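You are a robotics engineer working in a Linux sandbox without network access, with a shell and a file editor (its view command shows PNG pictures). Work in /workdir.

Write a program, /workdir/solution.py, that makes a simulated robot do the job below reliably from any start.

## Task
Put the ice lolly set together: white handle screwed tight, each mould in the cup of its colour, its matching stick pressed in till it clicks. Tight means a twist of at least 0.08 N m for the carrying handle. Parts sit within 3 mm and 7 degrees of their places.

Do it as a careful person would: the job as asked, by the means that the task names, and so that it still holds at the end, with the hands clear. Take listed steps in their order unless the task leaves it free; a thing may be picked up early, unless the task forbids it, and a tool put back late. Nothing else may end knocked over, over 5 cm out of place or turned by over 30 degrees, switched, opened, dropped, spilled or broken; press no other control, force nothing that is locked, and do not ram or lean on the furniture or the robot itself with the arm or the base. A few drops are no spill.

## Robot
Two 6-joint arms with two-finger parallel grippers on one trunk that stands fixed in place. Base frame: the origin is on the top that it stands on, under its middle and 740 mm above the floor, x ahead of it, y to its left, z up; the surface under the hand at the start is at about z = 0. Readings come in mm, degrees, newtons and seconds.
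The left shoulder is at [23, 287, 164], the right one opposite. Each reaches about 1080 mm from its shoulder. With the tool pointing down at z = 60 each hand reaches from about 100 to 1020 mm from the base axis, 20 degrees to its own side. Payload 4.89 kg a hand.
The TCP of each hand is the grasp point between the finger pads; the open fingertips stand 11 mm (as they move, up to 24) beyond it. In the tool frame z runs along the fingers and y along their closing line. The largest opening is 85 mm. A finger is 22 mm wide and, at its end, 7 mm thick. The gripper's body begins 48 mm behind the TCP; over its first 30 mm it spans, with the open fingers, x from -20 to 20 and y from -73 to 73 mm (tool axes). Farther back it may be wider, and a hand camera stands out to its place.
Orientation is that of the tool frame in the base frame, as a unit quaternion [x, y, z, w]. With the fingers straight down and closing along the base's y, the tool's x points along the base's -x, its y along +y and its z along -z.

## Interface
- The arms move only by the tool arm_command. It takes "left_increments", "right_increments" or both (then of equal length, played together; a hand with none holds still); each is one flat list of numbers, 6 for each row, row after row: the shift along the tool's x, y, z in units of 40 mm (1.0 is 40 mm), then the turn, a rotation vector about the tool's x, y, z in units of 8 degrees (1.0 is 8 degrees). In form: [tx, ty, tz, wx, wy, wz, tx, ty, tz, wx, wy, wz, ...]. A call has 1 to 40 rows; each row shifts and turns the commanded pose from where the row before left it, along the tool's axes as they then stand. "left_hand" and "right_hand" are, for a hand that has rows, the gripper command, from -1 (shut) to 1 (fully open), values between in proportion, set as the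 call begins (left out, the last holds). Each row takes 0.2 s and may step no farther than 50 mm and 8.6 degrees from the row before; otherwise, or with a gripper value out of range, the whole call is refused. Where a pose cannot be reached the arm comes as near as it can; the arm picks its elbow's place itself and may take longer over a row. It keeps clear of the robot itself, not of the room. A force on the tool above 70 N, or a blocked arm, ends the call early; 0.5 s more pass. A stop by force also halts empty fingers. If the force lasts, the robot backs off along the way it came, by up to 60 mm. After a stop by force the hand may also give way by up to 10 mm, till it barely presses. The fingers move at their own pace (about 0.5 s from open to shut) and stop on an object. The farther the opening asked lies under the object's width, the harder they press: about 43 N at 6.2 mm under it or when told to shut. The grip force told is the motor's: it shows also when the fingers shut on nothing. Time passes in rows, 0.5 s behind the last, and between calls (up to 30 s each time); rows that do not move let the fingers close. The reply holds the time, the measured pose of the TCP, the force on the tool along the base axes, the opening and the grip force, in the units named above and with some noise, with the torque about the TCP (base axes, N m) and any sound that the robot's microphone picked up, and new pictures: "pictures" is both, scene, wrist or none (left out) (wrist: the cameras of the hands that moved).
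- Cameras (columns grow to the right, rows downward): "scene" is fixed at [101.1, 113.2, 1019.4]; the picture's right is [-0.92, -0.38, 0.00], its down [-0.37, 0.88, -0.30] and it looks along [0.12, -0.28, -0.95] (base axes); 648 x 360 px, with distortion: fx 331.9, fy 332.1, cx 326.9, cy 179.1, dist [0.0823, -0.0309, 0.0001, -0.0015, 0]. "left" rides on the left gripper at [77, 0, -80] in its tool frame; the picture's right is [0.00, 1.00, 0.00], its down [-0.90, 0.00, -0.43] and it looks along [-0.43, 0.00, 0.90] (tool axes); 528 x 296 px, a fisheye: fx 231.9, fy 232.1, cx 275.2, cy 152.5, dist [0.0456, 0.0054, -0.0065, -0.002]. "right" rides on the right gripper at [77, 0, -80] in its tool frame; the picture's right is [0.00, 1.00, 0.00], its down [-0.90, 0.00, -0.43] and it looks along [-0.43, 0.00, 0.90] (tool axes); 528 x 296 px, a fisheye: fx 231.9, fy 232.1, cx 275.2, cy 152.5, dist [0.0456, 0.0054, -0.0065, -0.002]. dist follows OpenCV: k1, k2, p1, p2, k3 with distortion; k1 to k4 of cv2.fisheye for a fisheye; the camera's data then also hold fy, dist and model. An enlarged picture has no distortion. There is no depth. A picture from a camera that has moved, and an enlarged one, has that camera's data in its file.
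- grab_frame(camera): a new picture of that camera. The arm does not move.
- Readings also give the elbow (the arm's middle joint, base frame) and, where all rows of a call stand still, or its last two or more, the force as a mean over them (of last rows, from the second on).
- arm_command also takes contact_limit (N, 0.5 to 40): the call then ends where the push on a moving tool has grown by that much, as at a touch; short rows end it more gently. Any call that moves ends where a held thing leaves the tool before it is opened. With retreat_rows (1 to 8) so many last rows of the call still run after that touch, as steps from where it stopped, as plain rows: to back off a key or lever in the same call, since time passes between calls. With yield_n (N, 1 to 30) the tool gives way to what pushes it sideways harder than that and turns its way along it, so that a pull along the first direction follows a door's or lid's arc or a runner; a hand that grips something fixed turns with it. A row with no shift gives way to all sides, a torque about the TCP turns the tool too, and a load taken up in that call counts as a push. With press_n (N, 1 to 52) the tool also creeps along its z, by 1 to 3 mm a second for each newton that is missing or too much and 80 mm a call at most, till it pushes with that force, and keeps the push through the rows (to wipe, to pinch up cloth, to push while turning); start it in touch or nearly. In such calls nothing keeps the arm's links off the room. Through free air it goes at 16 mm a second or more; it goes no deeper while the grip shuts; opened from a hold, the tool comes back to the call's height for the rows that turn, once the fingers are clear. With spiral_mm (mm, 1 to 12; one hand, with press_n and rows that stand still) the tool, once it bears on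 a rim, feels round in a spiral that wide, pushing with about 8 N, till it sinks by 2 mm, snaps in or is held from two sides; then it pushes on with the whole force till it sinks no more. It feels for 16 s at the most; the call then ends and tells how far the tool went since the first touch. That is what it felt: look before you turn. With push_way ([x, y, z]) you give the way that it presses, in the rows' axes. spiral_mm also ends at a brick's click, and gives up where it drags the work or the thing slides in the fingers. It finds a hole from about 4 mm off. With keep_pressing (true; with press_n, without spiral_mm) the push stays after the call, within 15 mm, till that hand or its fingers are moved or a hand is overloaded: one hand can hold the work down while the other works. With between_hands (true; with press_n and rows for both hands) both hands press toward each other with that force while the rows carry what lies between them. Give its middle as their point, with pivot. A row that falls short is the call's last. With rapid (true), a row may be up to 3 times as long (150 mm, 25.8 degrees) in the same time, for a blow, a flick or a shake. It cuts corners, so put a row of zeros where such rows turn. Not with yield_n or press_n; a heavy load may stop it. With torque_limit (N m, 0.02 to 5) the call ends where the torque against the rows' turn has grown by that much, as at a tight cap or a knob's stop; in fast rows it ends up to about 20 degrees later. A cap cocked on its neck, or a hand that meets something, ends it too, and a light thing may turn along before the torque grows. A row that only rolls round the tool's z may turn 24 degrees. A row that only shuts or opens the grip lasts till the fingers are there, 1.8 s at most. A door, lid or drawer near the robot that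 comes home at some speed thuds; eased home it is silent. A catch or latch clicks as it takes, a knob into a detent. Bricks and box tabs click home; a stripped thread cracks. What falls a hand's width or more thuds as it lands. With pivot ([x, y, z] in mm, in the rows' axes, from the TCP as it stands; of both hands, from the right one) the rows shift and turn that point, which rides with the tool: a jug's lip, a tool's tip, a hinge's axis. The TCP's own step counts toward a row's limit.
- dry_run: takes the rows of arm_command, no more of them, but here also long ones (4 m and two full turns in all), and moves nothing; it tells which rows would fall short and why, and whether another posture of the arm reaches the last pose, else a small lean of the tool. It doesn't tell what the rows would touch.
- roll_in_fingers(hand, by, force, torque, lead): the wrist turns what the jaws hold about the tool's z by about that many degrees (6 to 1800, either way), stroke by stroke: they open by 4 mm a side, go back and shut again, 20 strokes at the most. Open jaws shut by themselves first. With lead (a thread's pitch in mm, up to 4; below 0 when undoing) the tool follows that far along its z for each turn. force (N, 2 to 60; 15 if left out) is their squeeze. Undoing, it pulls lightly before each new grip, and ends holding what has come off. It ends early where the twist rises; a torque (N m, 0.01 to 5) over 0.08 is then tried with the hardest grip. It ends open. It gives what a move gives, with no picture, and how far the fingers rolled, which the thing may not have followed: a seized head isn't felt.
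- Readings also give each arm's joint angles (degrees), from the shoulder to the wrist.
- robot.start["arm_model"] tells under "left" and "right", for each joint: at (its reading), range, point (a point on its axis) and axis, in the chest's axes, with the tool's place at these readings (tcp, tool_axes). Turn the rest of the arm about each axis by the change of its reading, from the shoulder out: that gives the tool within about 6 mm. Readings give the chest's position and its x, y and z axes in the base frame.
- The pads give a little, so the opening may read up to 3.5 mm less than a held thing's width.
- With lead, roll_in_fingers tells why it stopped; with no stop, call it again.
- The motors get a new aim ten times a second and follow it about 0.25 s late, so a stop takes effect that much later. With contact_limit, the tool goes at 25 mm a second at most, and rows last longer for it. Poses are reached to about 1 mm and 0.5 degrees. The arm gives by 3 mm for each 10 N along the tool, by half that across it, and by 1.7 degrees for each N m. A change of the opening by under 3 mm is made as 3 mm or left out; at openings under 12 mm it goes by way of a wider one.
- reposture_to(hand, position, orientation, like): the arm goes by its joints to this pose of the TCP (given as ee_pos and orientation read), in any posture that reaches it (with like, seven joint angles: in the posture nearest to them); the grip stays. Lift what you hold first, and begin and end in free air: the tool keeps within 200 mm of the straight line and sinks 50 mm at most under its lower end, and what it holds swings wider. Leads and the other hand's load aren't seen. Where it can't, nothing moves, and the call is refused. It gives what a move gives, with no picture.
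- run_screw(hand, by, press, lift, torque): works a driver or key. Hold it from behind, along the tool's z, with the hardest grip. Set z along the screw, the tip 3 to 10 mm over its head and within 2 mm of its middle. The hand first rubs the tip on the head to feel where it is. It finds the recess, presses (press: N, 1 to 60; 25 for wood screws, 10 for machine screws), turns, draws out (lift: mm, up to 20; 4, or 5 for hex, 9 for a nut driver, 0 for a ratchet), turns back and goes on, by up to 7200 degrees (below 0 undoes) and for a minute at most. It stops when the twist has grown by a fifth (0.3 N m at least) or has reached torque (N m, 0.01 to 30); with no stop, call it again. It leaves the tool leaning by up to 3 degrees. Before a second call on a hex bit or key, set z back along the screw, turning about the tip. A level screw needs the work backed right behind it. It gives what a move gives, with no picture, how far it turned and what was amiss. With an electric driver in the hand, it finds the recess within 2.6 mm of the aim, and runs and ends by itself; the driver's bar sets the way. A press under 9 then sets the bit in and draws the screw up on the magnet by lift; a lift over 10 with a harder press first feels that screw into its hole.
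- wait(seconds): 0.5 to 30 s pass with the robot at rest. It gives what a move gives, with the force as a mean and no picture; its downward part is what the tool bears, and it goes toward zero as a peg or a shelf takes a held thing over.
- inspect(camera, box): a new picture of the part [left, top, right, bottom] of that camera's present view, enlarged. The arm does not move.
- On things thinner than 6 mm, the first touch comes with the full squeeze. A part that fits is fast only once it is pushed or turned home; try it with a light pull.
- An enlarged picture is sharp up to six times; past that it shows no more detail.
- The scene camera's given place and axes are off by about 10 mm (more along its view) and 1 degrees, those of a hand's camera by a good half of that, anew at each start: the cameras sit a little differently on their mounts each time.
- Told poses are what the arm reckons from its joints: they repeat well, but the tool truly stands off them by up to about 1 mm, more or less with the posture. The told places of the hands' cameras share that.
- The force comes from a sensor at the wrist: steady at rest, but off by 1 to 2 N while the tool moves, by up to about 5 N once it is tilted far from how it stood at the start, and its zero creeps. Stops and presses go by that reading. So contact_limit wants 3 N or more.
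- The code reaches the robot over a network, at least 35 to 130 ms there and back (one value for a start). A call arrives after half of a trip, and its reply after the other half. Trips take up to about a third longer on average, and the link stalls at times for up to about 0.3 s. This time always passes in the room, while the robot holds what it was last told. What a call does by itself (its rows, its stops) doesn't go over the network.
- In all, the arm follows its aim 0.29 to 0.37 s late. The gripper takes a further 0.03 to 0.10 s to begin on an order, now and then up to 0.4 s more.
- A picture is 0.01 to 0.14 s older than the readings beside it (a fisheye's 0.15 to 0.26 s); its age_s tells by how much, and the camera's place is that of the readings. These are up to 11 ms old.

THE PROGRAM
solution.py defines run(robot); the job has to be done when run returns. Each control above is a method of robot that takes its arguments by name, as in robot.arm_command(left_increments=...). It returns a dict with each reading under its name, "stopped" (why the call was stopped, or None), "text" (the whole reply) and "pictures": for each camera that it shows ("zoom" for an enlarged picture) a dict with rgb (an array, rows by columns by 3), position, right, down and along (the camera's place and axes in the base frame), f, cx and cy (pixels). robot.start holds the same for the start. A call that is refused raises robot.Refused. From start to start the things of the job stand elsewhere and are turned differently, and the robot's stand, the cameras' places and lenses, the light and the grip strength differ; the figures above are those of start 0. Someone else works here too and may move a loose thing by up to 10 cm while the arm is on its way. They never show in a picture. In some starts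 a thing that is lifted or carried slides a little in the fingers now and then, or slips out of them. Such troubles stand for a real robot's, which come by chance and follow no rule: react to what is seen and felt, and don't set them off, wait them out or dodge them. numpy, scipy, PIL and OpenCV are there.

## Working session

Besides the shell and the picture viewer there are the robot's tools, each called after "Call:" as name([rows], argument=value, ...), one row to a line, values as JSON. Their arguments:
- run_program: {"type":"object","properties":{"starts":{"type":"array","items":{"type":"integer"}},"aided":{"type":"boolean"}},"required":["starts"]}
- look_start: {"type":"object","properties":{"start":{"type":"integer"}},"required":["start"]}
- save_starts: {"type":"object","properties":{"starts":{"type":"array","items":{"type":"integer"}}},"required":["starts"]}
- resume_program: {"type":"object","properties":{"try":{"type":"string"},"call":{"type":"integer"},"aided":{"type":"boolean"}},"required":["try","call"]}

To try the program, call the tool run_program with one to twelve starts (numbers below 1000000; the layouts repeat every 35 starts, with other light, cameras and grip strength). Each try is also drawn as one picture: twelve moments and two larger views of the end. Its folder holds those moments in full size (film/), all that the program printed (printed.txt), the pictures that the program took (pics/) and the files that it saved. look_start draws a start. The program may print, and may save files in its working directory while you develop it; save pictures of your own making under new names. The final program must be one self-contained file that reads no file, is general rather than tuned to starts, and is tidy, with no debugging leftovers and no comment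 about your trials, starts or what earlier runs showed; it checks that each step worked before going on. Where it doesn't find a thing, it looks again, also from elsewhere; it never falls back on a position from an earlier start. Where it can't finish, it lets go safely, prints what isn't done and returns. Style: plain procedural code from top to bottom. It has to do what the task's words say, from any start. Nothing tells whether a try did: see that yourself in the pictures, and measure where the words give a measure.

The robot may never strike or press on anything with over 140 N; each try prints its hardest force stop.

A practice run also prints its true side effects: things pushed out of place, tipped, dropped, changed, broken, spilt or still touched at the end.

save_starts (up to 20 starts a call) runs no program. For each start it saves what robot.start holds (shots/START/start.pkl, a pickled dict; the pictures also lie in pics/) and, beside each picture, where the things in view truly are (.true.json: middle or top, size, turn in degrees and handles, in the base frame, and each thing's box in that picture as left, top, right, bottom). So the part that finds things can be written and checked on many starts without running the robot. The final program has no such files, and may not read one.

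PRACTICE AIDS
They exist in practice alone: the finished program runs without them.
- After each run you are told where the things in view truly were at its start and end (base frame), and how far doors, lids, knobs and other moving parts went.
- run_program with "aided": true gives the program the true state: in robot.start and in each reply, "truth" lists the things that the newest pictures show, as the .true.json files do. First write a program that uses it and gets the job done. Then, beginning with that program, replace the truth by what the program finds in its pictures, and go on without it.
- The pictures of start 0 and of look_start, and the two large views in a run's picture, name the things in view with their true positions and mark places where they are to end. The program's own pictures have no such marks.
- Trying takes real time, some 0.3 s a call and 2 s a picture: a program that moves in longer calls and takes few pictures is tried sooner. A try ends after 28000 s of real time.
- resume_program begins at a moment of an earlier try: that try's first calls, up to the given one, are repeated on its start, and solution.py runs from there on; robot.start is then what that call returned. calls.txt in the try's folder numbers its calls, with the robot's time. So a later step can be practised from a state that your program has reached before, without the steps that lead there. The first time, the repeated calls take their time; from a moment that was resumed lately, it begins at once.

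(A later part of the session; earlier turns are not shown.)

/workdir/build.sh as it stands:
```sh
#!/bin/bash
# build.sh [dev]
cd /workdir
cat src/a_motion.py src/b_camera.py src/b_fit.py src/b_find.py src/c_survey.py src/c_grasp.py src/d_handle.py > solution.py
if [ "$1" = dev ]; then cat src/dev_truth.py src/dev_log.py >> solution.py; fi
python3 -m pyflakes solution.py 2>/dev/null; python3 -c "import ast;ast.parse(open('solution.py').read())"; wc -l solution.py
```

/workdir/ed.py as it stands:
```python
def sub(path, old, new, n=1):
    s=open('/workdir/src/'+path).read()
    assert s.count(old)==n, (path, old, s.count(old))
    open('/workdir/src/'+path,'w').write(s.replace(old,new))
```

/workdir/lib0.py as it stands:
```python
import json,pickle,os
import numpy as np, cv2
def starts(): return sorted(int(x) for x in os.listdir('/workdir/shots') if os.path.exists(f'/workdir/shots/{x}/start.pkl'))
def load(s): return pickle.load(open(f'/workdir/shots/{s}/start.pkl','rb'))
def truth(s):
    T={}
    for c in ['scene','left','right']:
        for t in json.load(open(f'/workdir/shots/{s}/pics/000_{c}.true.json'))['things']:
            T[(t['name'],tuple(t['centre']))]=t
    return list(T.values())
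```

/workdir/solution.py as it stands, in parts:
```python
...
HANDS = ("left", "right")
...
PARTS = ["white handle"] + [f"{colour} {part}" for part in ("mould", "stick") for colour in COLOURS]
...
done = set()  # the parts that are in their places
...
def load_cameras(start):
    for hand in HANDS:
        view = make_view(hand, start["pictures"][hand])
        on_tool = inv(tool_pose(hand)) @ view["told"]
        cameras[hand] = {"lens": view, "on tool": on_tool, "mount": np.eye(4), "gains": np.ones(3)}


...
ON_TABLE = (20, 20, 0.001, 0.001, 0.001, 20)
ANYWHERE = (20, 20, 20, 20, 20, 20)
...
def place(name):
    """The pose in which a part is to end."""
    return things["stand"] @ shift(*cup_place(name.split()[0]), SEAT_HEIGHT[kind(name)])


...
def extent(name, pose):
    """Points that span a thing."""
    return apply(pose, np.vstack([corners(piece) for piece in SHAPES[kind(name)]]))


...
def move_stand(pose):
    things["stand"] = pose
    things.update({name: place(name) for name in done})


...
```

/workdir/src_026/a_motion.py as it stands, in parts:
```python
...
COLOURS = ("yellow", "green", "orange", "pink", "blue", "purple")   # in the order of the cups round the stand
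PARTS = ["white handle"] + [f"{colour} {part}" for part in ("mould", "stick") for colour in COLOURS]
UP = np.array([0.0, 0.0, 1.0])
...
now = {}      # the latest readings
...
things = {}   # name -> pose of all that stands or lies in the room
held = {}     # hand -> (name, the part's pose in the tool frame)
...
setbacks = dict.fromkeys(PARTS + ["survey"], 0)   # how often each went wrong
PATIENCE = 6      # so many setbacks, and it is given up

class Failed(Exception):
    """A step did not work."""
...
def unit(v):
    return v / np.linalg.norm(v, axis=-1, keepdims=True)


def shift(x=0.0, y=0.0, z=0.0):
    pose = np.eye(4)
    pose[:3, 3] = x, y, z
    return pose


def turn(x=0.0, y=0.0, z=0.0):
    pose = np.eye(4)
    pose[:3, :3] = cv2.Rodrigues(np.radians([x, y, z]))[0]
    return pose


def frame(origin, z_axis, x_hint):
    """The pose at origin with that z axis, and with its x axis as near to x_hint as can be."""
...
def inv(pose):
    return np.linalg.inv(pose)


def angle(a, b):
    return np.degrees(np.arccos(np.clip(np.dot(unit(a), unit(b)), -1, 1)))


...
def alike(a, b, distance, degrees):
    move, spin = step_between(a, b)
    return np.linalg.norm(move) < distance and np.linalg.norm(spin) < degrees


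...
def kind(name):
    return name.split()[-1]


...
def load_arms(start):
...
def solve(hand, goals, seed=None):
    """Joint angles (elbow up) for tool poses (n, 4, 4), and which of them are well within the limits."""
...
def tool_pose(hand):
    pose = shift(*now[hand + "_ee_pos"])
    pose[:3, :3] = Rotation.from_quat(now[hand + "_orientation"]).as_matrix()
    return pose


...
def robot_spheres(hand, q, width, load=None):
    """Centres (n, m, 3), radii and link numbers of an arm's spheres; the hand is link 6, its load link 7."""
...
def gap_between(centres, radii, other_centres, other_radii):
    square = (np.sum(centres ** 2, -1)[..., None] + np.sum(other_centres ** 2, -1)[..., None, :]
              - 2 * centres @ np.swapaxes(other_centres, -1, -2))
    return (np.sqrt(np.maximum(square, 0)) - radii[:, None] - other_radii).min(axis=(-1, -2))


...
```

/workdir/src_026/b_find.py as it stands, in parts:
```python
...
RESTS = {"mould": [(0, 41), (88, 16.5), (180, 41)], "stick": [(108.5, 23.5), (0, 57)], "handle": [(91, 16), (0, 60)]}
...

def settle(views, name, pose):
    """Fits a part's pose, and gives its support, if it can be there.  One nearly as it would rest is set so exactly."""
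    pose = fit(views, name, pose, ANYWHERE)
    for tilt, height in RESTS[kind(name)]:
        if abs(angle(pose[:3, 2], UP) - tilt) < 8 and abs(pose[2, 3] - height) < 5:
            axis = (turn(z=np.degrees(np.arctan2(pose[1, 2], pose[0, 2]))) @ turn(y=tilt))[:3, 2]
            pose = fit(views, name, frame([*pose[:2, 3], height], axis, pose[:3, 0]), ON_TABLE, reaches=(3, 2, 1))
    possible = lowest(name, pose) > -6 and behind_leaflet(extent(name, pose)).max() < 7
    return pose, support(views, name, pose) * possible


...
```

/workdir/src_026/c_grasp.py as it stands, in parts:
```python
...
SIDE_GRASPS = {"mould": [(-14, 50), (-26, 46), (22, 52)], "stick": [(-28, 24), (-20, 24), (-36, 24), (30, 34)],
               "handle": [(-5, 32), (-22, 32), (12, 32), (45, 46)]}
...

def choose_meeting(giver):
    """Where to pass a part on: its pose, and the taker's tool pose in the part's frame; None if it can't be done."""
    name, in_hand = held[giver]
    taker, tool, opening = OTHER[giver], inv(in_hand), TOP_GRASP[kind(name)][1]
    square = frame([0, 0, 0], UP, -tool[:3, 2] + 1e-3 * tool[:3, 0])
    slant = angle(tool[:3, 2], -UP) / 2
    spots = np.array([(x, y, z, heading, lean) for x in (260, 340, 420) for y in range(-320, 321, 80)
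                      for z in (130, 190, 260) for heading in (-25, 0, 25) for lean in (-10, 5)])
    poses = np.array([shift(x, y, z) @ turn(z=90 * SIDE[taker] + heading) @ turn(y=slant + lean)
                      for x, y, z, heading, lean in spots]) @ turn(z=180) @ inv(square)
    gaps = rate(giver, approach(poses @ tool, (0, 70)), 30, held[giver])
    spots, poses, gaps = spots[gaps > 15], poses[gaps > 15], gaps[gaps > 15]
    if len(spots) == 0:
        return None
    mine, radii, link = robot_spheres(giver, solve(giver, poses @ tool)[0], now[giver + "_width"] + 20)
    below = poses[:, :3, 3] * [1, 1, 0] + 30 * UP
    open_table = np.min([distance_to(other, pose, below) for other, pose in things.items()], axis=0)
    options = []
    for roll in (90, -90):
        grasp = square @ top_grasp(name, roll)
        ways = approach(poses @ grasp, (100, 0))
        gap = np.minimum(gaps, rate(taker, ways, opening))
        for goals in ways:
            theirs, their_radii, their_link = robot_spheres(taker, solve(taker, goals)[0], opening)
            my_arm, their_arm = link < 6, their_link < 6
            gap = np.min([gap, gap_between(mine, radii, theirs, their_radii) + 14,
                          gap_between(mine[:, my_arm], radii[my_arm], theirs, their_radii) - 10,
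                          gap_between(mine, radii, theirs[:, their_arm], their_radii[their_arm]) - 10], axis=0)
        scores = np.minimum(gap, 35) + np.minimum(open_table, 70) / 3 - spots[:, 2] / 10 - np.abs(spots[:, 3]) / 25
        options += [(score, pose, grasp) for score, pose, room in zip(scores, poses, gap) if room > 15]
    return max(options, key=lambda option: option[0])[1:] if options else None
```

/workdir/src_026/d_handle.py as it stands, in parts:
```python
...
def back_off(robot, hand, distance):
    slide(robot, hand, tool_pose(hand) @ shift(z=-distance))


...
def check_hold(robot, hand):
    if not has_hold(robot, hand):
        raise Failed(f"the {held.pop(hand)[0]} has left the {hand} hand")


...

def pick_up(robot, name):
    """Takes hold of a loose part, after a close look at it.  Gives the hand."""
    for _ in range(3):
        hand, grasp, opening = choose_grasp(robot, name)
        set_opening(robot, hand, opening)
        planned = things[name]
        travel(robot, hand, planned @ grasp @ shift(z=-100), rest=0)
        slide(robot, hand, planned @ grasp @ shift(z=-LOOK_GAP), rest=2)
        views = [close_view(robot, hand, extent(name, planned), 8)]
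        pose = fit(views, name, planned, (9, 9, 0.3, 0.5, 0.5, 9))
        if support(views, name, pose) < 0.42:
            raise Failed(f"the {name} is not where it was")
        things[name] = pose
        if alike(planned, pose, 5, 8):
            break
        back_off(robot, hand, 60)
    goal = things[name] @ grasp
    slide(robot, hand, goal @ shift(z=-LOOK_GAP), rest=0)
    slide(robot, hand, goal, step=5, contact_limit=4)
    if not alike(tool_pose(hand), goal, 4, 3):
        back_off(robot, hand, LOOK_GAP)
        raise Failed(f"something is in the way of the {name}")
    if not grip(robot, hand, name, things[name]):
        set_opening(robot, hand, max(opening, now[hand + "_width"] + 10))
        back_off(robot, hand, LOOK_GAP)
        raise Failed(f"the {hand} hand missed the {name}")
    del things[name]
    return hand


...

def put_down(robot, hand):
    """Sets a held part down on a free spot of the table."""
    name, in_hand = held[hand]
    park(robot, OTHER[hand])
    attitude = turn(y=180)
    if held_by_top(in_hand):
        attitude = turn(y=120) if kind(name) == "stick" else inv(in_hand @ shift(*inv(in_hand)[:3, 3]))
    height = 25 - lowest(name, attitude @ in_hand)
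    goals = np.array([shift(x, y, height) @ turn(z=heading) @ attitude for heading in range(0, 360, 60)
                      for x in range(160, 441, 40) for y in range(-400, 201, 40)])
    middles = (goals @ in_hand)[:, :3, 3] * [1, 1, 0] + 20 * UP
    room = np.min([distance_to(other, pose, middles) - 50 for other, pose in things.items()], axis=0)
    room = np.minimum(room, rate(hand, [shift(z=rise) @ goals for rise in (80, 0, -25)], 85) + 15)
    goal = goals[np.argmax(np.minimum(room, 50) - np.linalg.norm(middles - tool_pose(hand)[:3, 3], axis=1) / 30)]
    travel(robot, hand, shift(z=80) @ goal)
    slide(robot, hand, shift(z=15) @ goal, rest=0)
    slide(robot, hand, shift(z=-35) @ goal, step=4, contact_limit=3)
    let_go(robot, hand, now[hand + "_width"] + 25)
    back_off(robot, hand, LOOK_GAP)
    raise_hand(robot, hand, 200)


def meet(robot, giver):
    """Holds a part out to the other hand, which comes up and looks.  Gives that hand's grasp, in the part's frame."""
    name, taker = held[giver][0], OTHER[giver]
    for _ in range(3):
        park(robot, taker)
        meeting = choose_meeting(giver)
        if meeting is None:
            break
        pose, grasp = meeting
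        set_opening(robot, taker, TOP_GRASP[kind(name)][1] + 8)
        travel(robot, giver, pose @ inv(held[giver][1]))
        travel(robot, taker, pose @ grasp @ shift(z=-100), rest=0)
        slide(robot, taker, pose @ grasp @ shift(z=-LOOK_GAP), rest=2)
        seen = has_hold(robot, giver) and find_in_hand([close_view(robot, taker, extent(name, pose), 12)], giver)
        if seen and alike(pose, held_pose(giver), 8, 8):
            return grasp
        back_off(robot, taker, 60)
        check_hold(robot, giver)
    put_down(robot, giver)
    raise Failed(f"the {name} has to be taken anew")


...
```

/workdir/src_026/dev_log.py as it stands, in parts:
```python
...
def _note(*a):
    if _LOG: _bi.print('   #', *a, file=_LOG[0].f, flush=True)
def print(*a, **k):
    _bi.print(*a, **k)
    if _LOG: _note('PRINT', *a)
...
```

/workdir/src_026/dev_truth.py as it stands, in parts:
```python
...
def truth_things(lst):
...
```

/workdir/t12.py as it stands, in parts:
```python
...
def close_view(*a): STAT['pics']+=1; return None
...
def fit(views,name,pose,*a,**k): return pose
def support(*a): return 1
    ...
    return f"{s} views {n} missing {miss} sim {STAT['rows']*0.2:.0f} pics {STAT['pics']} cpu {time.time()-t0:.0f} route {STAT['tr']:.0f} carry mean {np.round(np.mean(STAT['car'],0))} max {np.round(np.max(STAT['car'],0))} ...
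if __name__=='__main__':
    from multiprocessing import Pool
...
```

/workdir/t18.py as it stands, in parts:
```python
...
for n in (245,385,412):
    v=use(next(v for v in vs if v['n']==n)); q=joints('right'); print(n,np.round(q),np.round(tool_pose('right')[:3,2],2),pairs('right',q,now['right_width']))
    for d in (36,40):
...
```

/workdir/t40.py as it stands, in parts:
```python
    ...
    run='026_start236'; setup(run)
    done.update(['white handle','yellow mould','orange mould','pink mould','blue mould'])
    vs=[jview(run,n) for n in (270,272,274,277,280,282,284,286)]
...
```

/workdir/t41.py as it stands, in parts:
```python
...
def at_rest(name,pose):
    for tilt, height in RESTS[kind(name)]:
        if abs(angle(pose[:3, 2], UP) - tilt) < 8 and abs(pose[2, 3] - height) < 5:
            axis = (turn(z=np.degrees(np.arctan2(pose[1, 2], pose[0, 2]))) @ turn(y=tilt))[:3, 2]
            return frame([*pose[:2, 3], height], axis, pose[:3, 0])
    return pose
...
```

```bash
cd /workdir && python - <<'E'
from ed import sub
sub('b_find.py','''def settle(views, name, pose):
    """Fits a part's pose, and gives its support, if it can be there.  One nearly as it would rest is set so exactly."""
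    pose = fit(views, name, pose, ANYWHERE)
    for tilt, height in RESTS[kind(name)]:
        if abs(angle(pose[:3, 2], UP) - tilt) < 8 and abs(pose[2, 3] - height) < 5:
            axis = (turn(z=np.degrees(np.arctan2(pose[1, 2], pose[0, 2]))) @ turn(y=tilt))[:3, 2]
            pose = fit(views, name, frame([*pose[:2, 3], height], axis, pose[:3, 0]), ON_TABLE, reaches=(3, 2, 1))
    possible''','''def at_rest(name, pose):
    """The pose in which a part rests on the table nearly as given, or None."""
    for tilt, height in RESTS[kind(name)]:
        if abs(angle(pose[:3, 2], UP) - tilt) < 8 and abs(pose[2, 3] - height) < 5:
            axis = (turn(z=np.degrees(np.arctan2(pose[1, 2], pose[0, 2]))) @ turn(y=tilt))[:3, 2]
            return frame([*pose[:2, 3], height], axis, pose[:3, 0])
    return None


def settle(views, name, pose):
    """Fits a part's pose, and gives its support, if it can be there.  One nearly as it would rest is set so exactly."""
    pose = fit(views, name, pose, ANYWHERE)
    if (resting := at_rest(name, pose)) is not None:
        pose = fit(views, name, resting, ON_TABLE, reaches=(3, 2, 1))
    possible''')
sub('d_handle.py','''def pick_up(robot, name):
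''','''def look_closely(robot, hand, name):
    """Fits a loose part's pose anew from close by.  From afar, its two ends may have been mistaken for each other."""
    views = [close_view(robot, hand, extent(name, things[name]), 8)]
    end_for_end = things[name] @ turn(x=180)
    resting = at_rest(name, end_for_end)
    poses = [fit(views, name, start, (9, 9, 0.3, 0.5, 0.5, 9))
             for start in (things[name], end_for_end if resting is None else resting)]
    shares = np.array([support(views, name, pose) for pose in poses]) - [0, 0.08]
    if shares.max() < 0.42:
        raise Failed(f"the {name} is not where it was")
    things[name] = poses[shares.argmax()]


def pick_up(robot, name):
''')
sub('d_handle.py','''        views = [close_view(robot, hand, extent(name, planned), 8)]
        pose = fit(views, name, planned, (9, 9, 0.3, 0.5, 0.5, 9))
        if support(views, name, pose) < 0.42:
            raise Failed(f"the {name} is not where it was")
        things[name] = pose
        if alike(planned, pose, 5, 8):
            break
        back_off(robot, hand, 60)
''','''        look_closely(robot, hand, name)
        if alike(planned, things[name], 5, 8):
            break
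        back_off(robot, hand, 60)
    else:
        raise Failed(f"it is not clear how the {name} lies")
''')
sub('d_handle.py','''def meet(robot, giver):
''','''def give_up_grip(robot, hand):
    """Sets down a part that is held to no avail, so that it is looked for and picked up again."""
    name = held[hand][0]
    put_down(robot, hand)
    raise Failed(f"the {name} has to be taken anew")


def meet(robot, giver):
''')
sub('d_handle.py','''        check_hold(robot, giver)
    put_down(robot, giver)
    raise Failed(f"the {name} has to be taken anew")
''','''        check_hold(robot, giver)
    give_up_grip(robot, giver)
''')
sub('d_handle.py','''        put_down(robot, hand)
        raise Failed(f"the {name} has to be taken anew")
    seat,''','''        give_up_grip(robot, hand)
    seat,''')
sub('d_handle.py','''            put_down(robot, hand)
    if not held and''','''            put_down(robot, hand)
        elif setbacks[name] > 1:
            give_up_grip(robot, hand)
    if not held and''')
sub('a_motion.py','PATIENCE = 6      #','PATIENCE = 8      #')
sub('c_grasp.py','''    mine, radii, link = robot_spheres(giver, solve(giver, poses @ tool)[0], now[giver + "_width"] + 20)
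''','''    postures, width = solve(giver, poses @ tool)[0], now[giver + "_width"]
    mine, radii, link = robot_spheres(giver, postures, width + 20)
    gripping = robot_spheres(giver, postures, width)[0][:, link == 6]
''')
sub('c_grasp.py','''            gap = np.min([gap, gap_between(mine, radii, theirs, their_radii) + 14,
''','''            gap = np.min([gap, gap_between(mine, radii, theirs, their_radii) + 14,
                          gap_between(gripping, radii[link == 6], theirs, their_radii) + 14,
''')
E
./build.sh; awk 'length>120' solution.py
# how often were three close looks needed in a row?
python - <<'E'
import glob,collections
c=collections.Counter()
for f in glob.glob('/workdir/runs/02[1-4]*/log.txt')+glob.glob('/workdir/runs/018*/log.txt'):
    k=0
    for l in open(f):
        if '=========== assemble' in l: c[k]+=1; k=0
        if 'fit pick_up' in l: k+=1
print(c)
E
cat > t42.py <<'E'
# which side grasps can be passed on: old against new rule
exec(open('t12.py').read().split("if __name__")[0])
st=lib0.load(0); now.update(st); load_arms(st); load_cameras(st)
things.update(room=np.eye(4), walls=shift(760, -600), leaflet=shift(510) @ turn(y=36),stand=shift(280),holder=shift(310,-220)@turn(z=90))
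old={}; exec(open('src_026/c_grasp.py').read().replace('def choose_meeting','def old_meeting').split('def old_meeting')[1].join(['def old_meeting','']),globals())
for name in ('pink stick','pink mould','white handle'):
  for spot,_ in SIDE_GRASPS[kind(name)]:
    row=[]
    for a in (60,80,95,110,135,160):
        way=np.array([np.sin(np.radians(a)),0,-np.cos(np.radians(a))])
        G=frame([0,0,spot],way,UP)@shift(z=-15)
        held.clear(); held['right']=(name,inv(G)); now['right_width']={'mould':33,'stick':11 if spot>0 else 4,'handle':29 if spot>25 else 14}[kind(name)]
        row.append(f"{a}:{int(old_meeting('right') is not None)}{int(choose_meeting('right') is not None)}")
    print(name,spot,*row,flush=True)
E
time python t42.py
```

```text
1541 solution.py
Counter({1: 610, 0: 64})
pink stick -28 60:00 80:11 95:11 110:11 135:11 160:11
pink stick -20 60:00 80:11 95:11 110:11 135:11 160:11
pink stick -36 60:00 80:11 95:11 110:11 135:11 160:11
pink stick 30 60:00 80:10 95:10 110:10 135:10 160:10
pink mould -14 60:00 80:11 95:11 110:11 135:11 160:11
pink mould -26 60:00 80:11 95:11 110:11 135:11 160:11
pink mould 22 60:00 80:11 95:11 110:11 135:11 160:11
white handle -5 60:00 80:11 95:11 110:11 135:11 160:11
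white handle -22 60:00 80:11 95:11 110:11 135:11 160:11
white handle 12 60:00 80:11 95:11 110:11 135:11 160:11
white handle 45 60:00 80:11 95:11 110:11 135:11 160:11
real	2m15.494s
user	2m4.841s
sys	0m10.578s
```

Call:
save_starts(starts=[235,236])

```text
shots/235: start.pkl, pics/000_scene.true.json, pics/000_right.true.json, pics/000_left.true.json
shots/236: start.pkl, pics/000_scene.true.json, pics/000_right.true.json, pics/000_left.true.json
```

```bash
cd /workdir; (time python t12.py > t12_new.txt 2>&1) 2>&1 | grep real; grep -c views t12_new.txt; grep -i "fail\|unreach\|Trace\|route " t12_new.txt | grep -v views | head; sed -n 410,430p runs/026_start235/calls.txt | tr '\n' ';'; echo; sed -n 272,292p runs/026_start236/calls.txt | tr '\n' ';'
```

```text
real	7m42.773s
35
multiprocessing.pool.RemoteTraceback: 
Traceback (most recent call last):
Traceback (most recent call last):
410 794.7 s arm_command;411 798.9 s arm_command;412 800.6 s arm_command;413 800.7 s inspect;414 801.6 s arm_command;415 804.3 s arm_command;416 805.8 s arm_command;417 808.5 s arm_command;418 809.6 s arm_command;419 812.5 s arm_command;420 815.4 s arm_command;421 817.8 s arm_command;422 819.5 s arm_command;423 819.6 s inspect;424 820.6 s arm_command;425 822.5 s arm_command;426 823.8 s arm_command;427 825.5 s arm_command;428 827.1 s wait;429 828.4 s arm_command;430 831.2 s arm_command;
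272 558.4 s arm_command;273 558.5 s inspect;274 560.6 s arm_command;275 560.7 s inspect;276 562.0 s arm_command;277 563.1 s arm_command;278 565.9 s arm_command;279 567.4 s arm_command;280 568.8 s arm_command;281 570.1 s arm_command;282 570.2 s inspect;283 571.3 s dry_run;284 572.7 s arm_command;285 574.7 s arm_command;286 576.4 s arm_command;287 576.5 s inspect;288 578.1 s arm_command;289 578.9 s dry_run;290 580.2 s arm_command;291 581.3 s arm_command;292 583.0 s arm_command;
```

```bash
cd /workdir && grep -A30 RemoteTraceback t12_new.txt | head -30; grep -n "def starts" -A4 lib0.py
```

```text
multiprocessing.pool.RemoteTraceback: 
"""
Traceback (most recent call last):
  File "/workdir/t12.py", line 85, in one
    things.update(T); things['walls']=shift(760,min(-540,json.load(open('edges.json'))[str(s)])-7)
                                                         ~~~~~~~~~~~~~~~~~~~~~~~~~~~~~^^^^^^^^
KeyError: '235'
"""

The above exception was the direct cause of the following exception:

Traceback (most recent call last):
  File "/workdir/t12.py", line 97, in <module>
    for r in p.imap(one,[int(a) for a in sys.argv[1:]] or lib0.starts()): print(r,flush=True)
             ~~~~~~^^^^^^^^^^^^^^^^^^^^^^^^^^^^^^^^^^^^^^^^^^^^^^^^^^^^^
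KeyError: '235'
3:def starts(): return sorted(int(x) for x in os.listdir('/workdir/shots') if os.path.exists(f'/workdir/shots/{x}/start.pkl'))
4-def load(s): return pickle.load(open(f'/workdir/shots/{s}/start.pkl','rb'))
5-def truth(s):
6-    T={}
7-    for c in ['scene','left','right']:
```

```bash
cd /workdir && mkdir -p shots_extra && mv shots/235 shots/236 shots_extra/ && cat > mkresume2.py <<'E'
# mkresume2.py START LIMIT "not done,..." [name to be first taken end for end] : dev build for resuming a try
import sys,pickle,os,numpy as np
os.system('./build.sh dev')
st=pickle.load(open(f'shots_extra/{sys.argv[1]}/start.pkl','rb'))
def plain(x):
    if isinstance(x,dict): return {k:plain(v) for k,v in x.items()}
    if isinstance(x,(list,tuple,np.ndarray)): return [plain(v) for v in x]
    return x.item() if isinstance(x,np.generic) else x
keep={k:plain(st[k]) for k in ('arm_model','chest axes','chest position')}
open('solution.py','a').write(f'''
_run2 = run
def run(robot):
    global _LIMIT
    start = {{**{keep!r}, **robot.wait(seconds=0.5)}}
    start['pictures'] = {{h: robot.grab_frame(camera=h)['pictures'][h] for h in HANDS}}
    _LIMIT = start['t'] + {sys.argv[2]}
    done.update(n for n in PARTS if n not in {sys.argv[3].split(',')!r})
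    class R:
        Refused = robot.Refused
        def __getattr__(s, n): return start if n == 'start' else getattr(robot, n)
    _run2(R())
_first_survey = first_survey
def first_survey(robot):
    views = _first_survey(robot); move_stand(things['stand'])
    for n in done: things[n] = place(n)
    return views
_search2, _wrong = search, {sys.argv[4:]!r}
def search(views, name, last, enough):
    out = _search2(views, name, last, enough)
    if name in _wrong and out is not None:
        _wrong.remove(name); T = truth_things([t for v in views for t in (v.get('truth') or [])])[name]
        out = at_rest(name, T @ turn(x=180)); _note('taken end for end', np.round(out[:3, 2], 2))
    return out
_next_part = next_part
def next_part():
    if {sys.argv[3].split(',')[0]!r} in done and len({sys.argv[3].split(',')!r}) > 2: raise TimeoutError('enough')
    return _next_part()
''')
E
grep -n "def move_stand" -A8 src/*.py; python mkresume2.py 235 700 "pink stick"
```

```text
src/c_survey.py:31:def move_stand(pose):
src/c_survey.py-32-    things["stand"] = pose
src/c_survey.py-33-    things.update({name: place(name) for name in done})
src/c_survey.py-34-
src/c_survey.py-35-
src/c_survey.py-36-def in_place(views, name):
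src/c_survey.py-37-    """Whether a part that has been set in is seen there."""
src/c_survey.py-38-    return support(views, name, fit(views, name, place(name), (1,) * 6, reaches=(3, 2, 1))) > 0.25
src/c_survey.py-39-
1652 solution.py
```

Call:
resume_program(try="026_start235", call=424, aided=true)

```text
start 235: the program ran to its end; ended at 1523 s after 207 calls; force stops 1, the hardest at 70 N; side effects: il stick pink is still touched; picture: runs/028_start235/film.png
truly, at the start (base frame, mm): lolly stand middle [250.0, 15.0, 19.0], turned -90.0 degrees; yellow lolly mould middle [241.0, 271.0, 41.0], turned 95.0 degrees; green lolly mould middle [222.0, 360.0, 41.0], turned 122.0 degrees; orange lolly mould middle [404.0, 228.0, 41.0], turned 70.0 degrees; pink lolly mould middle [91.0, 58.0, 41.0], turned -165.0 degrees; blue lolly mould middle [85.0, 201.0, 41.0], turned -75.0 degrees; purple lolly mould middle [377.0, 150.0, 41.0], turned -146.0 degrees; carrying handle middle [391.0, 9.0, 16.0], turned 70.0 degrees; yellow lolly stick middle [146.0, -297.0, 24.0], turned -174.0 degrees; green lolly stick middle [249.0, -265.0, 24.0], turned 62.0 degrees; orange lolly stick middle [236.0, 160.0, 24.0], turned 65.0 degrees; pink lolly stick middle [414.0, -91.0, 23.0], turned 61.0 degrees; blue lolly stick middle [247.0, -207.0, 57.0], turned -93.0 degrees; purple lolly stick middle [360.0, -283.0, 24.0], turned 53.0 degrees; leaflet middle [559.0, 28.0, 133.0], turned -93.0 degrees; small lemon half middle [300.0, 410.0, 18.0], turned -90.0 degrees
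truly, at the end (base frame, mm): lolly stand middle [243.0, 19.0, 19.0], turned -94.0 degrees; yellow lolly mould middle [239.0, -41.0, 49.0], turned -79.0 degrees; green lolly mould middle [294.0, -14.0, 49.0], turned 144.0 degrees; orange lolly mould middle [297.0, 47.0, 49.0], turned 40.0 degrees; pink lolly mould middle [247.0, 80.0, 49.0], turned -132.0 degrees; blue lolly mould middle [194.0, 53.0, 49.0], turned 52.0 degrees; purple lolly mould middle [190.0, -7.0, 49.0], turned -14.0 degrees; carrying handle middle [243.0, 19.0, 86.0], turned -168.0 degrees; yellow lolly stick middle [239.0, -41.0, 85.0], turned 86.0 degrees; green lolly stick middle [294.0, -14.0, 85.0], turned 89.0 degrees; orange lolly stick middle [297.0, 47.0, 85.0], turned 85.0 degrees; pink lolly stick middle [432.0, -319.0, 327.0], turned 170.0 degrees; blue lolly stick middle [194.0, 53.0, 85.0], turned 71.0 degrees; purple lolly stick middle [190.0, -7.0, 85.0], turned -92.0 degrees; stick holder middle [249.0, -171.0, 31.0], turned -93.0 degrees; leaflet middle [559.0, 28.0, 133.0], turned -93.0 degrees
survey: the right hand did not arrive (stopped in row 12 (right hand): the force on the tool passed its limit at 70 N (the readings are from after the stop); the commanded pose is now the measured one)
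pink stick: the pink stick is not to be seen
pink stick: the pink stick is not to be seen
CRASH TimeoutError('dev limit')
calls 204 t 1516.8 real 1783
```

```bash
cd /workdir; cat lg.py; grep -v "grab_frame\|follow<tour\|travel<tour\|tour<" runs/028_start235/log.txt | cut -c1-230 | head -12; echo ...; grep "#\|STOP" runs/028_start235/log.txt | grep -v "in place True" | cut -c1-200 | head -50
```

```text
import sys,re
# lg.py run from to   (line numbers) compact view
L=open(f'/workdir/runs/{sys.argv[1]}/log.txt').read().split('\n')
if len(sys.argv)==2:
    for i,l in enumerate(L):
        if '=====' in l or 'PRINT' in l or 'Error' in l: print(i,l[:120])
else:
    for l in L[int(sys.argv[2]):int(sys.argv[3])]:
        if re.search(r'travel<|wide_view|close_view',l) and 'STOP' not in l and 'heard' not in l: continue
        if '# search' in l and len(sys.argv)<5: continue
        l=re.sub(r"\{'(left|right)_increments': (\d+),? ?",r'{\2 ',l); l=l.replace("'",'').replace('<assemble','').replace('contact_limit','cl').replace('look_in_hand','lih')
        l=re.sub(r'STOP stopped in row (\d+) \(\w+ hand\): (.{0,28}).*?(\[.*)?$',lambda m:f"STOP{m[1]} {m[2]} "+' '.join(re.findall(r'heard[^\],]*',m[0])),l)
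        l=re.sub(r'^(\d+) \d+ ',r'\1 ',l)
        if len(sys.argv)<6: l=re.sub(r' T\[[^\]]*\]','',l); l=re.sub(r' j6=\S+','',l)
        print(l[:260])
1 3 823.6 slide  {'left_increments': 5} l:[340.9, 225.7, 350.1] F[-0.1, 2.2, -0.6] T[-0.3, 0.03, 0.09] w37.7 g0.2 j6=-41.6  
2 7 825.5 slide  {'right_increments': 6} r:[340.2, 173.6, 350.2] F[0.6, 2.7, 0.6] T[-0.39, 0.13, 0.03] w11.9 g39.0 j6=140.8  
3 12 828.1 travel<park<tour  {'left_increments': 9} l:[379.8, 340.4, 339.5] F[-0.6, 0.4, 0.7] T[-0.09, -0.09, 0.02] w37.7 g0.1 j6=-10.2  
12 66 850.1 travel<park<tour  {'right_increments': 10} r:[400.1, -319.9, 340.4] F[1.0, 0.1, 0.6] T[-0.02, 0.16, 0.01] w11.9 g38.7 j6=-5.8  
   # fit find_furniture holder moved [0.3, 0.6, -0.0] [0.0, -0.0, -3.0] support 0.92 err [0.3, 0.6, -0.0] tilt 0.0/0.0
25 134 880.4 travel<park<tour  {'left_increments': 11} l:[379.9, 339.0, 341.5] F[0.0, 0.3, 0.8] T[-0.08, -0.02, 0.0] w37.7 g0.0 j6=-9.5  
   # PRINT survey: the right hand did not arrive (stopped in row 12 (right hand): the force on the tool passed its limit at 70 N (the readings are from after the stop); the commanded pose is now the measured one)
27 145 885.1 recover wait {'seconds': 1} l:[380.1, 338.7, 341.7] F[-0.1, 0.4, 0.7] T[-0.09, -0.01, 0.01] w37.7 g0.0 j6=-9.4 r:[258.4, 14.0, 170.2] F[1.5, 0.6, 4.3] T[-0.15, 0.19, 0.04] w11.9 g38.8 j6=103.3  ['stops so far: 1, the 
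28 147 886.2 slide<raise_hand<recover  {'right_increments': 2} r:[259.0, 13.9, 199.8] F[1.1, 0.7, -0.7] T[-0.09, 0.17, 0.02] w11.9 g39.1 j6=103.2  ['stops so far: 1, the hardest at 70 N']
37 195 907.5 travel<park<tour  {'right_increments': 10} r:[399.6, -320.2, 341.5] F[0.6, 0.1, -0.1] T[-0.01, 0.1, 0.01] w11.9 g38.9 j6=-5.7  ['stops so far: 1, the hardest at 70 N']
   # fit survey stand moved [-6.4, 3.6, 0.0] [-0.0, -0.0, -2.8] support 0.72 err [0.8, 1.0] yaw 0.3
   # fit survey stand moved [0.8, -1.0, 0.0] [-0.0, -0.0, 2.3] support 0.72 err [0.8, 1.0] yaw 0.3
...
   # fit find_furniture holder moved [0.3, 0.6, -0.0] [0.0, -0.0, -3.0] support 0.92 err [0.3, 0.6, -0.0] tilt 0.0/0.0
26 141 883.5 travel<tour<first_survey  {'right_increments': 12} r:[258.4, 14.0, 170.2] F[1.4, 0.1, 4.4] T[-0.07, 0.19, 0.03] w11.9 g38.7 j6=103.3 STOP stopped in row 12 (right hand): the force on the 
   # PRINT survey: the right hand did not arrive (stopped in row 12 (right hand): the force on the tool passed its limit at 70 N (the readings are from after the stop); the commanded pose is now the m
   # fit survey stand moved [-6.4, 3.6, 0.0] [-0.0, -0.0, -2.8] support 0.72 err [0.8, 1.0] yaw 0.3
   # fit survey stand moved [0.8, -1.0, 0.0] [-0.0, -0.0, 2.3] support 0.72 err [0.8, 1.0] yaw 0.3
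   # fit find_furniture holder moved [0.3, 0.6, -0.0] [0.0, -0.0, -3.0] support 0.90 err [0.3, 0.6, -0.0] tilt 0.0/0.0
   # search pink stick None
   # search pink stick None
   # search pink stick None
   # =========== assemble pink stick
   # PRINT pink stick: the pink stick is not to be seen
   # fit survey stand moved [0.0, -0.0, 0.0] [-0.0, -0.0, -0.0] support 0.72 err [0.8, 0.9] yaw 0.3
   # fit survey stand moved [0.8, -1.1, 0.0] [-0.0, -0.0, 2.3] support 0.72 err [0.8, 0.9] yaw 0.3
   # fit find_furniture holder moved [0.4, 0.6, -0.0] [0.0, 0.0, -3.0] support 0.91 err [0.4, 0.6, -0.0] tilt 0.0/0.0
   # search pink stick None
   # search pink stick None
   # search pink stick None
   # =========== assemble pink stick
   # PRINT pink stick: the pink stick is not to be seen
   # fit survey stand moved [0.0, 0.0, -0.0] [-0.0, -0.0, 0.0] support 0.73 err [0.8, 0.9] yaw 0.3
   # fit survey stand moved [0.8, -1.1, -0.0] [-0.0, -0.0, 2.3] support 0.73 err [0.8, 0.9] yaw 0.3
   # fit find_furniture holder moved [0.4, 0.6, -0.0] [0.0, 0.0, -2.9] support 0.92 err [0.4, 0.6, -0.0] tilt 0.0/0.0
   # search pink stick None
   # search pink stick None
   # Traceback (most recent call last):
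```

View /workdir/runs/028_start235/film.png

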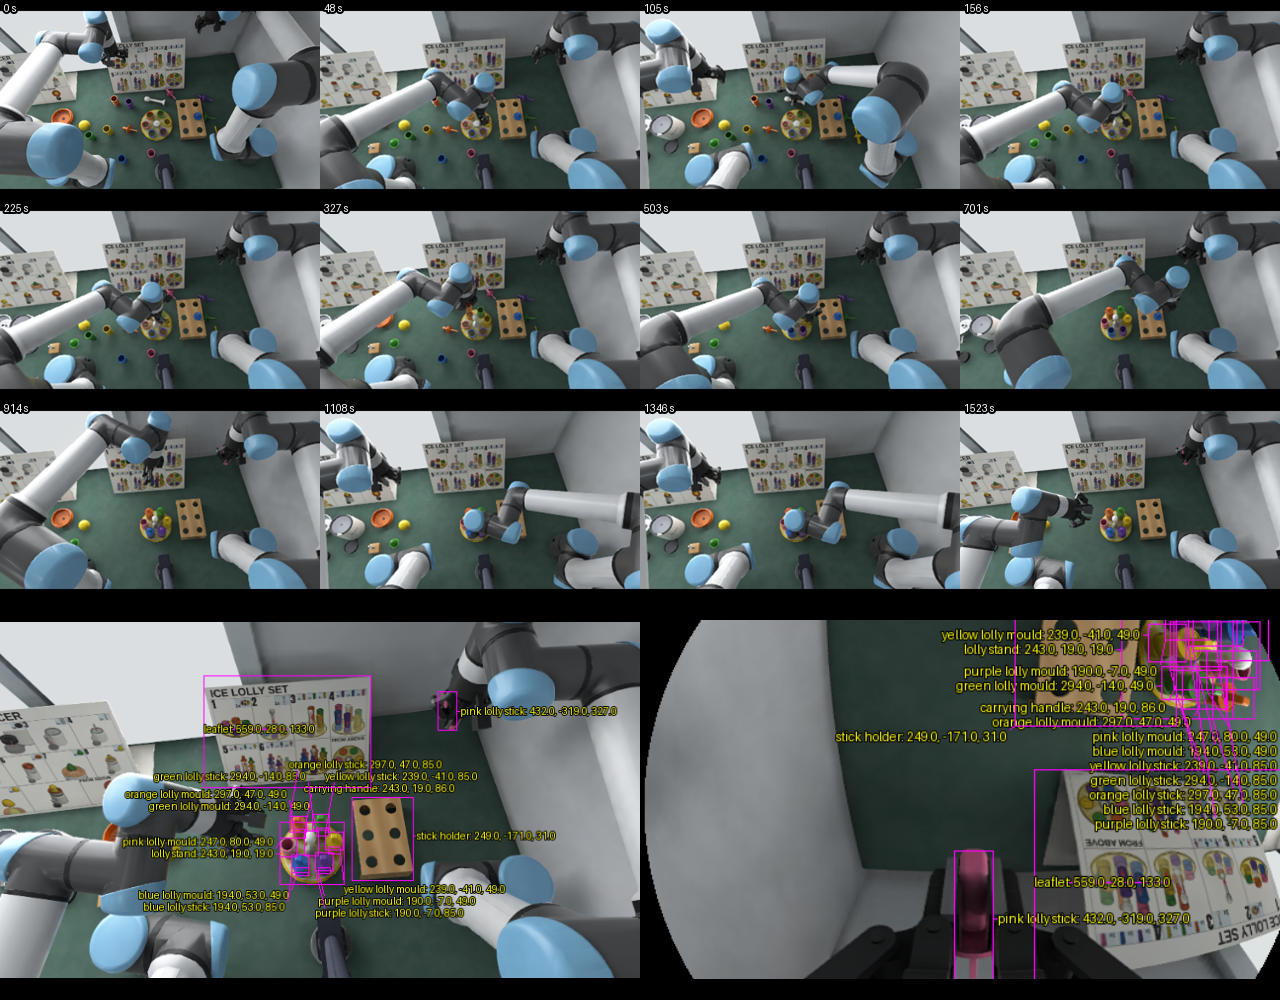

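```bash
cd /workdir && grep -n "def tour" -A22 src/c_survey.py | head -30; python - <<'E'
s=open('mkresume2.py').read()
s=s.replace("""    start['pictures'] = {{h: robot.grab_frame(camera=h)['pictures'][h] for h in HANDS}}
""","""    shots = {{h: robot.grab_frame(camera=h) for h in HANDS}}
    start['pictures'] = {{h: shots[h]['pictures'][h] for h in HANDS}}
    now.update(start)
    for h in HANDS:
        if start[h + '_grip_force'] > 20 and start[h + '_width'] > 3:
            n = {sys.argv[3].split(',')[0]!r}
            ih = inv(tool_pose(h)) @ truth_things(shots['left']['truth'] + shots['right']['truth'])[n]
            ax = unit(ih[:3, 2] * [1, 0, 1]); held[h] = (n, frame(ih[:3, 3] * [1, 0, 1], ax, np.cross([0, 1, 0], ax)))
""")
s=s.replace("_search2, _wrong","""_tour = tour
def tour(robot, hand, points, *a):
    if a: move_stand(things['stand']); points = [(e + 70 * UP, t, h) for e, t, h in points]
    return _tour(robot, hand, points, *a)
_search2, _wrong""")
open('mkresume2.py','w').write(s)
E
python mkresume2.py 235 420 "pink stick"
```

```text
18:def tour(robot, hand, viewpoints, subject=None):
19-    """Pictures from those of the viewpoints that the camera can get to: wide ones, or close ones of a thing."""
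20-    views = []
21-    park(robot, OTHER[hand])
22-    for eye, target, heading in viewpoints:
23-        goal = frame(eye, np.subtract(target, eye), turn(z=heading)[:3, 1]) @ inv(cameras[hand]["on tool"])
24-        if rate(hand, [[goal]], now[hand + "_width"], held.get(hand))[0] > 10 and find_way(hand, goal):
25-            travel(robot, hand, goal, rest=2)
26-            view = close_view(robot, hand, extent(subject, things[subject])) if subject else wide_view(robot, hand)
27-            views.append(view)
28-    return views
29-
30-
31-def move_stand(pose):
32-    things["stand"] = pose
33-    things.update({name: place(name) for name in done})
34-
35-
36-def in_place(views, name):
37-    """Whether a part that has been set in is seen there."""
38-    return support(views, name, fit(views, name, place(name), (1,) * 6, reaches=(3, 2, 1))) > 0.25
39-
40-
1652 solution.py
```

Call:
resume_program(try="026_start235", call=424, aided=true)

```text
start 235: the program ran to its end; ended at 1077 s after 106 calls; force stops 0; side effects: none; picture: runs/029_start235/film.png
truly, at the start (base frame, mm): lolly stand middle [250.0, 15.0, 19.0], turned -90.0 degrees; yellow lolly mould middle [241.0, 271.0, 41.0], turned 95.0 degrees; green lolly mould middle [222.0, 360.0, 41.0], turned 122.0 degrees; orange lolly mould middle [404.0, 228.0, 41.0], turned 70.0 degrees; pink lolly mould middle [91.0, 58.0, 41.0], turned -165.0 degrees; blue lolly mould middle [85.0, 201.0, 41.0], turned -75.0 degrees; purple lolly mould middle [377.0, 150.0, 41.0], turned -146.0 degrees; carrying handle middle [391.0, 9.0, 16.0], turned 70.0 degrees; yellow lolly stick middle [146.0, -297.0, 24.0], turned -174.0 degrees; green lolly stick middle [249.0, -265.0, 24.0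], turned 62.0 degrees; orange lolly stick middle [236.0, 160.0, 24.0], turned 65.0 degrees; pink lolly stick middle [414.0, -91.0, 23.0], turned 61.0 degrees; blue lolly stick middle [247.0, -207.0, 57.0], turned -93.0 degrees; purple lolly stick middle [360.0, -283.0, 24.0], turned 53.0 degrees; leaflet middle [559.0, 28.0, 133.0], turned -93.0 degrees; small lemon half middle [300.0, 410.0, 18.0], turned -90.0 degrees
truly, at the end (base frame, mm): lolly stand middle [250.0, 16.0, 19.0], turned -91.0 degrees; yellow lolly mould middle [249.0, -44.0, 49.0], turned -76.0 degrees; green lolly mould middle [302.0, -15.0, 49.0], turned 144.0 degrees; orange lolly mould middle [303.0, 45.0, 49.0], turned 43.0 degrees; pink lolly mould middle [250.0, 76.0, 49.0], turned -127.0 degrees; blue lolly mould middle [198.0, 47.0, 49.0], turned 55.0 degrees; purple lolly mould middle [197.0, -13.0, 49.0], turned -12.0 degrees; carrying handle middle [250.0, 16.0, 86.0], turned -165.0 degrees; yellow lolly stick middle [249.0, -44.0, 85.0], turned 89.0 degrees; green lolly stick middle [302.0, -15.0, 85.0], turned 89.0 degrees; orange lolly stick middle [303.0, 45.0, 85.0], turned 89.0 degrees; pink lolly stick middle [250.0, 76.0, 85.0], turned -90.0 degrees; blue lolly stick middle [198.0, 47.0, 85.0], turned 74.0 degrees; purple lolly stick middle [197.0, -13.0, 85.0], turned -91.0 degrees; small lemon half middle [300.0, 410.0, 18.0], turned -90.0 degrees; stick holder middle [249.0, -171.0, 31.0], turned -93.0 degrees
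pink stick: the pink stick has to be taken anew
The set is put together.
calls 103 t 1076.8 real 451
```

```bash
cd /workdir; python mkresume2.py 236 400 "purple mould,yellow stick,green stick,orange stick,pink stick,blue stick,purple stick" "purple mould"
```

```text
1652 solution.py
```

Call:
resume_program(try="026_start236", call=288, aided=true)

```text
start 236: the program ran to its end; ended at 776 s after 89 calls; force stops 0; side effects: none; picture: runs/030_start236/film.png
truly, at the start (base frame, mm): lolly stand middle [312.0, -49.0, 19.0], turned -86.0 degrees; yellow lolly mould middle [442.0, 15.0, 41.0], turned 174.0 degrees; green lolly mould middle [310.0, 112.0, 41.0], turned -124.0 degrees; orange lolly mould middle [283.0, 279.0, 41.0], turned -86.0 degrees; pink lolly mould middle [145.0, 173.0, 41.0], turned -81.0 degrees; blue lolly mould middle [510.0, 251.0, 41.0], turned 130.0 degrees; purple lolly mould middle [446.0, 99.0, 41.0], turned 152.0 degrees; carrying handle middle [317.0, 171.0, 16.0], turned -1.0 degrees; yellow lolly stick middle [487.0, -319.0, 23.0], turned 137.0 degrees; green lolly stick middle [130.0, -225.0, 24.0], turned 144.0 degrees; orange lolly stick middle [158.0, 61.0, 24.0], turned 79.0 degrees; pink lolly stick middle [220.0, -331.0, 24.0], turned 117.0 degrees; blue lolly stick middle [354.0, -389.0, 23.0], turned -83.0 degrees; purple lolly stick middle [136.0, -126.0, 24.0], turned 174.0 degrees; leaflet middle [599.0, -26.0, 133.0], turned -91.0 degrees; stick holder middle [344.0, -259.0, 31.0], turned -102.0 degrees
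truly, at the end (base frame, mm): lolly stand middle [312.0, -49.0, 19.0], turned -86.0 degrees; yellow lolly mould middle [316.0, -109.0, 49.0], turned 171.0 degrees; green lolly mould middle [366.0, -76.0, 49.0], turned -107.0 degrees; orange lolly mould middle [362.0, -16.0, 49.0], turned 66.0 degrees; pink lolly mould middle [308.0, 10.0, 49.0], turned -175.0 degrees; blue lolly mould middle [259.0, -23.0, 49.0], turned 61.0 degrees; purple lolly mould middle [262.0, -83.0, 49.0], turned -33.0 degrees; carrying handle middle [312.0, -49.0, 86.0], turned 1.0 degrees; yellow lolly stick middle [487.0, -319.0, 23.0], turned 137.0 degrees; green lolly stick middle [130.0, -225.0, 24.0], turned 144.0 degrees; orange lolly stick middle [158.0, 61.0, 24.0], turned 79.0 degrees; pink lolly stick middle [220.0, -331.0, 24.0], turned 117.0 degrees; blue lolly stick middle [354.0, -389.0, 23.0], turned -83.0 degrees; purple lolly stick middle [136.0, -126.0, 24.0], turned 174.0 degrees; stick holder middle [344.0, -259.0, 31.0], turned -102.0 degrees; leaflet middle [599.0, -26.0, 133.0], turned -91.0 degrees
purple mould: the purple mould is not where it was
CRASH TimeoutError('enough')
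calls 86 t 776.2 real 341
```

```bash
cd /workdir; grep "#\|STOP" runs/030_start236/log.txt | grep -v "in place True\|search .* stick" | cut -c1-170 | head -40
```

```text
   # fit find_furniture holder moved [-0.1, -1.3, -0.0] [0.0, -0.0, 0.1] support 0.92 err [0.9, -0.3, -0.0] tilt 0.0/0.0
   # search purple mould ([406.0, 15.0, 17.0], 'support 0.73', 'err [0.0, -0.4, -0.5] tilt 88.0/88.0')
   # taken end for end [0.87 0.48 0.03]
   # =========== assemble purple mould
   # fit look_closely purple mould moved [0.2, -1.7, 0.0] [-3.5, 0.0, -0.1] support 0.03 err [0.2, -1.7, -0.5] tilt 88.0/88.0
   # fit look_closely purple mould moved [0.2, -0.3, 0.0] [-0.4, -0.0, -0.0] support 0.03 err [0.2, -0.3, -0.5] tilt 88.0/88.0
   # PRINT purple mould: the purple mould is not where it was
   # fit survey stand moved [-0.3, -0.1, 0.0] [-0.0, 0.0, -0.1] support 0.75 err [0.2, -1.0] yaw -0.1
   # fit survey stand moved [-2.8, 1.0, 0.0] [-0.0, 0.0, 1.9] support 0.75 err [0.2, -1.0] yaw -0.1
   # fit find_furniture holder moved [-0.2, -1.8, -0.0] [0.0, -0.0, 0.1] support 0.91 err [0.8, -0.8, -0.0] tilt 0.0/0.0
   # search purple mould ([406.0, 15.0, 17.0], 'support 0.74', 'err [0.0, -0.1, -0.5] tilt 88.0/88.0')
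   # =========== assemble purple mould
   # fit look_closely purple mould moved [0.9, -0.7, 0.0] [-0.6, 0.0, 0.0] support 0.75 err [0.9, -0.8, -0.5] tilt 88.0/88.0
   # fit look_closely purple mould moved [1.1, -0.8, -0.0] [-4.7, -0.0, 0.1] support 0.52 err [1.1, -0.8, -0.5] tilt 88.0/88.0
   # in hand True purple mould [25.4, -1.2, 16.0] moved [-0.3, -1.2, -1.9] 0.2 support 0.79 err [-1.1, -0.4, 1.3] tilt 38.5/39.0
   # in hand True purple mould [-0.5, -0.6, 45.4] moved [-0.1, -0.6, 3.8] 0.6 support 0.84 err [-0.6, -2.2, -1.2] tilt 38.2/38.0
   # stand moved [-0.5, 0.3] 0.1 support 0.48 err [0.5, -0.5] yaw 0.0
   # in hand True purple mould [-1.2, -0.0, 46.2] moved [-0.7, 0.6, 0.8] 0.2 support 0.75 err [0.3, 0.5, -3.3] tilt 0.4/0.0
   # stand moved [0.3, -0.3] 0.1 support 0.50 err [0.2, -0.8] yaw 0.1
   # in hand True purple mould [-1.8, -0.0, 47.0] moved [-0.5, 0.0, 0.8] 0.6 support 0.70 err [1.2, 0.6, -3.9] tilt 0.5/0.0
82 332 772.0 slide<set_in<assemble  {'left_increments': 12, 'contact_limit': 5} l:[261.3, -84.1, 92.2] F[-0.5, -0.2, 0.9] T[0.07, -0.07, 0.03] w36.9 g41.2 j6=87.7 STOP st
   # stand moved [-0.2, 0.0] -0.1 support 0.67 err [0.2, -0.6] yaw 0.0
   # Traceback (most recent call last):
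```

```bash
cd /workdir && python - <<'E'
s=open('mkresume2.py').read()
a=s.index("        _wrong.remove(name)"); b=s.index("    return out\n_next_part")
s=s[:a]+"""        _wrong.remove(name)
        if out[:3, 2] @ [0.58, -0.81, 0] > 0: out = out @ turn(x=180)
        out = at_rest(name, out) if at_rest(name, out) is not None else out
        _note('taken end for end', np.round(out[:3, 2], 2))
"""+s[b:]
open('mkresume2.py','w').write(s)
E
python mkresume2.py 236 400 "purple mould,yellow stick,green stick,orange stick,pink stick,blue stick,purple stick" "purple mould"
```

```text
1652 solution.py
```

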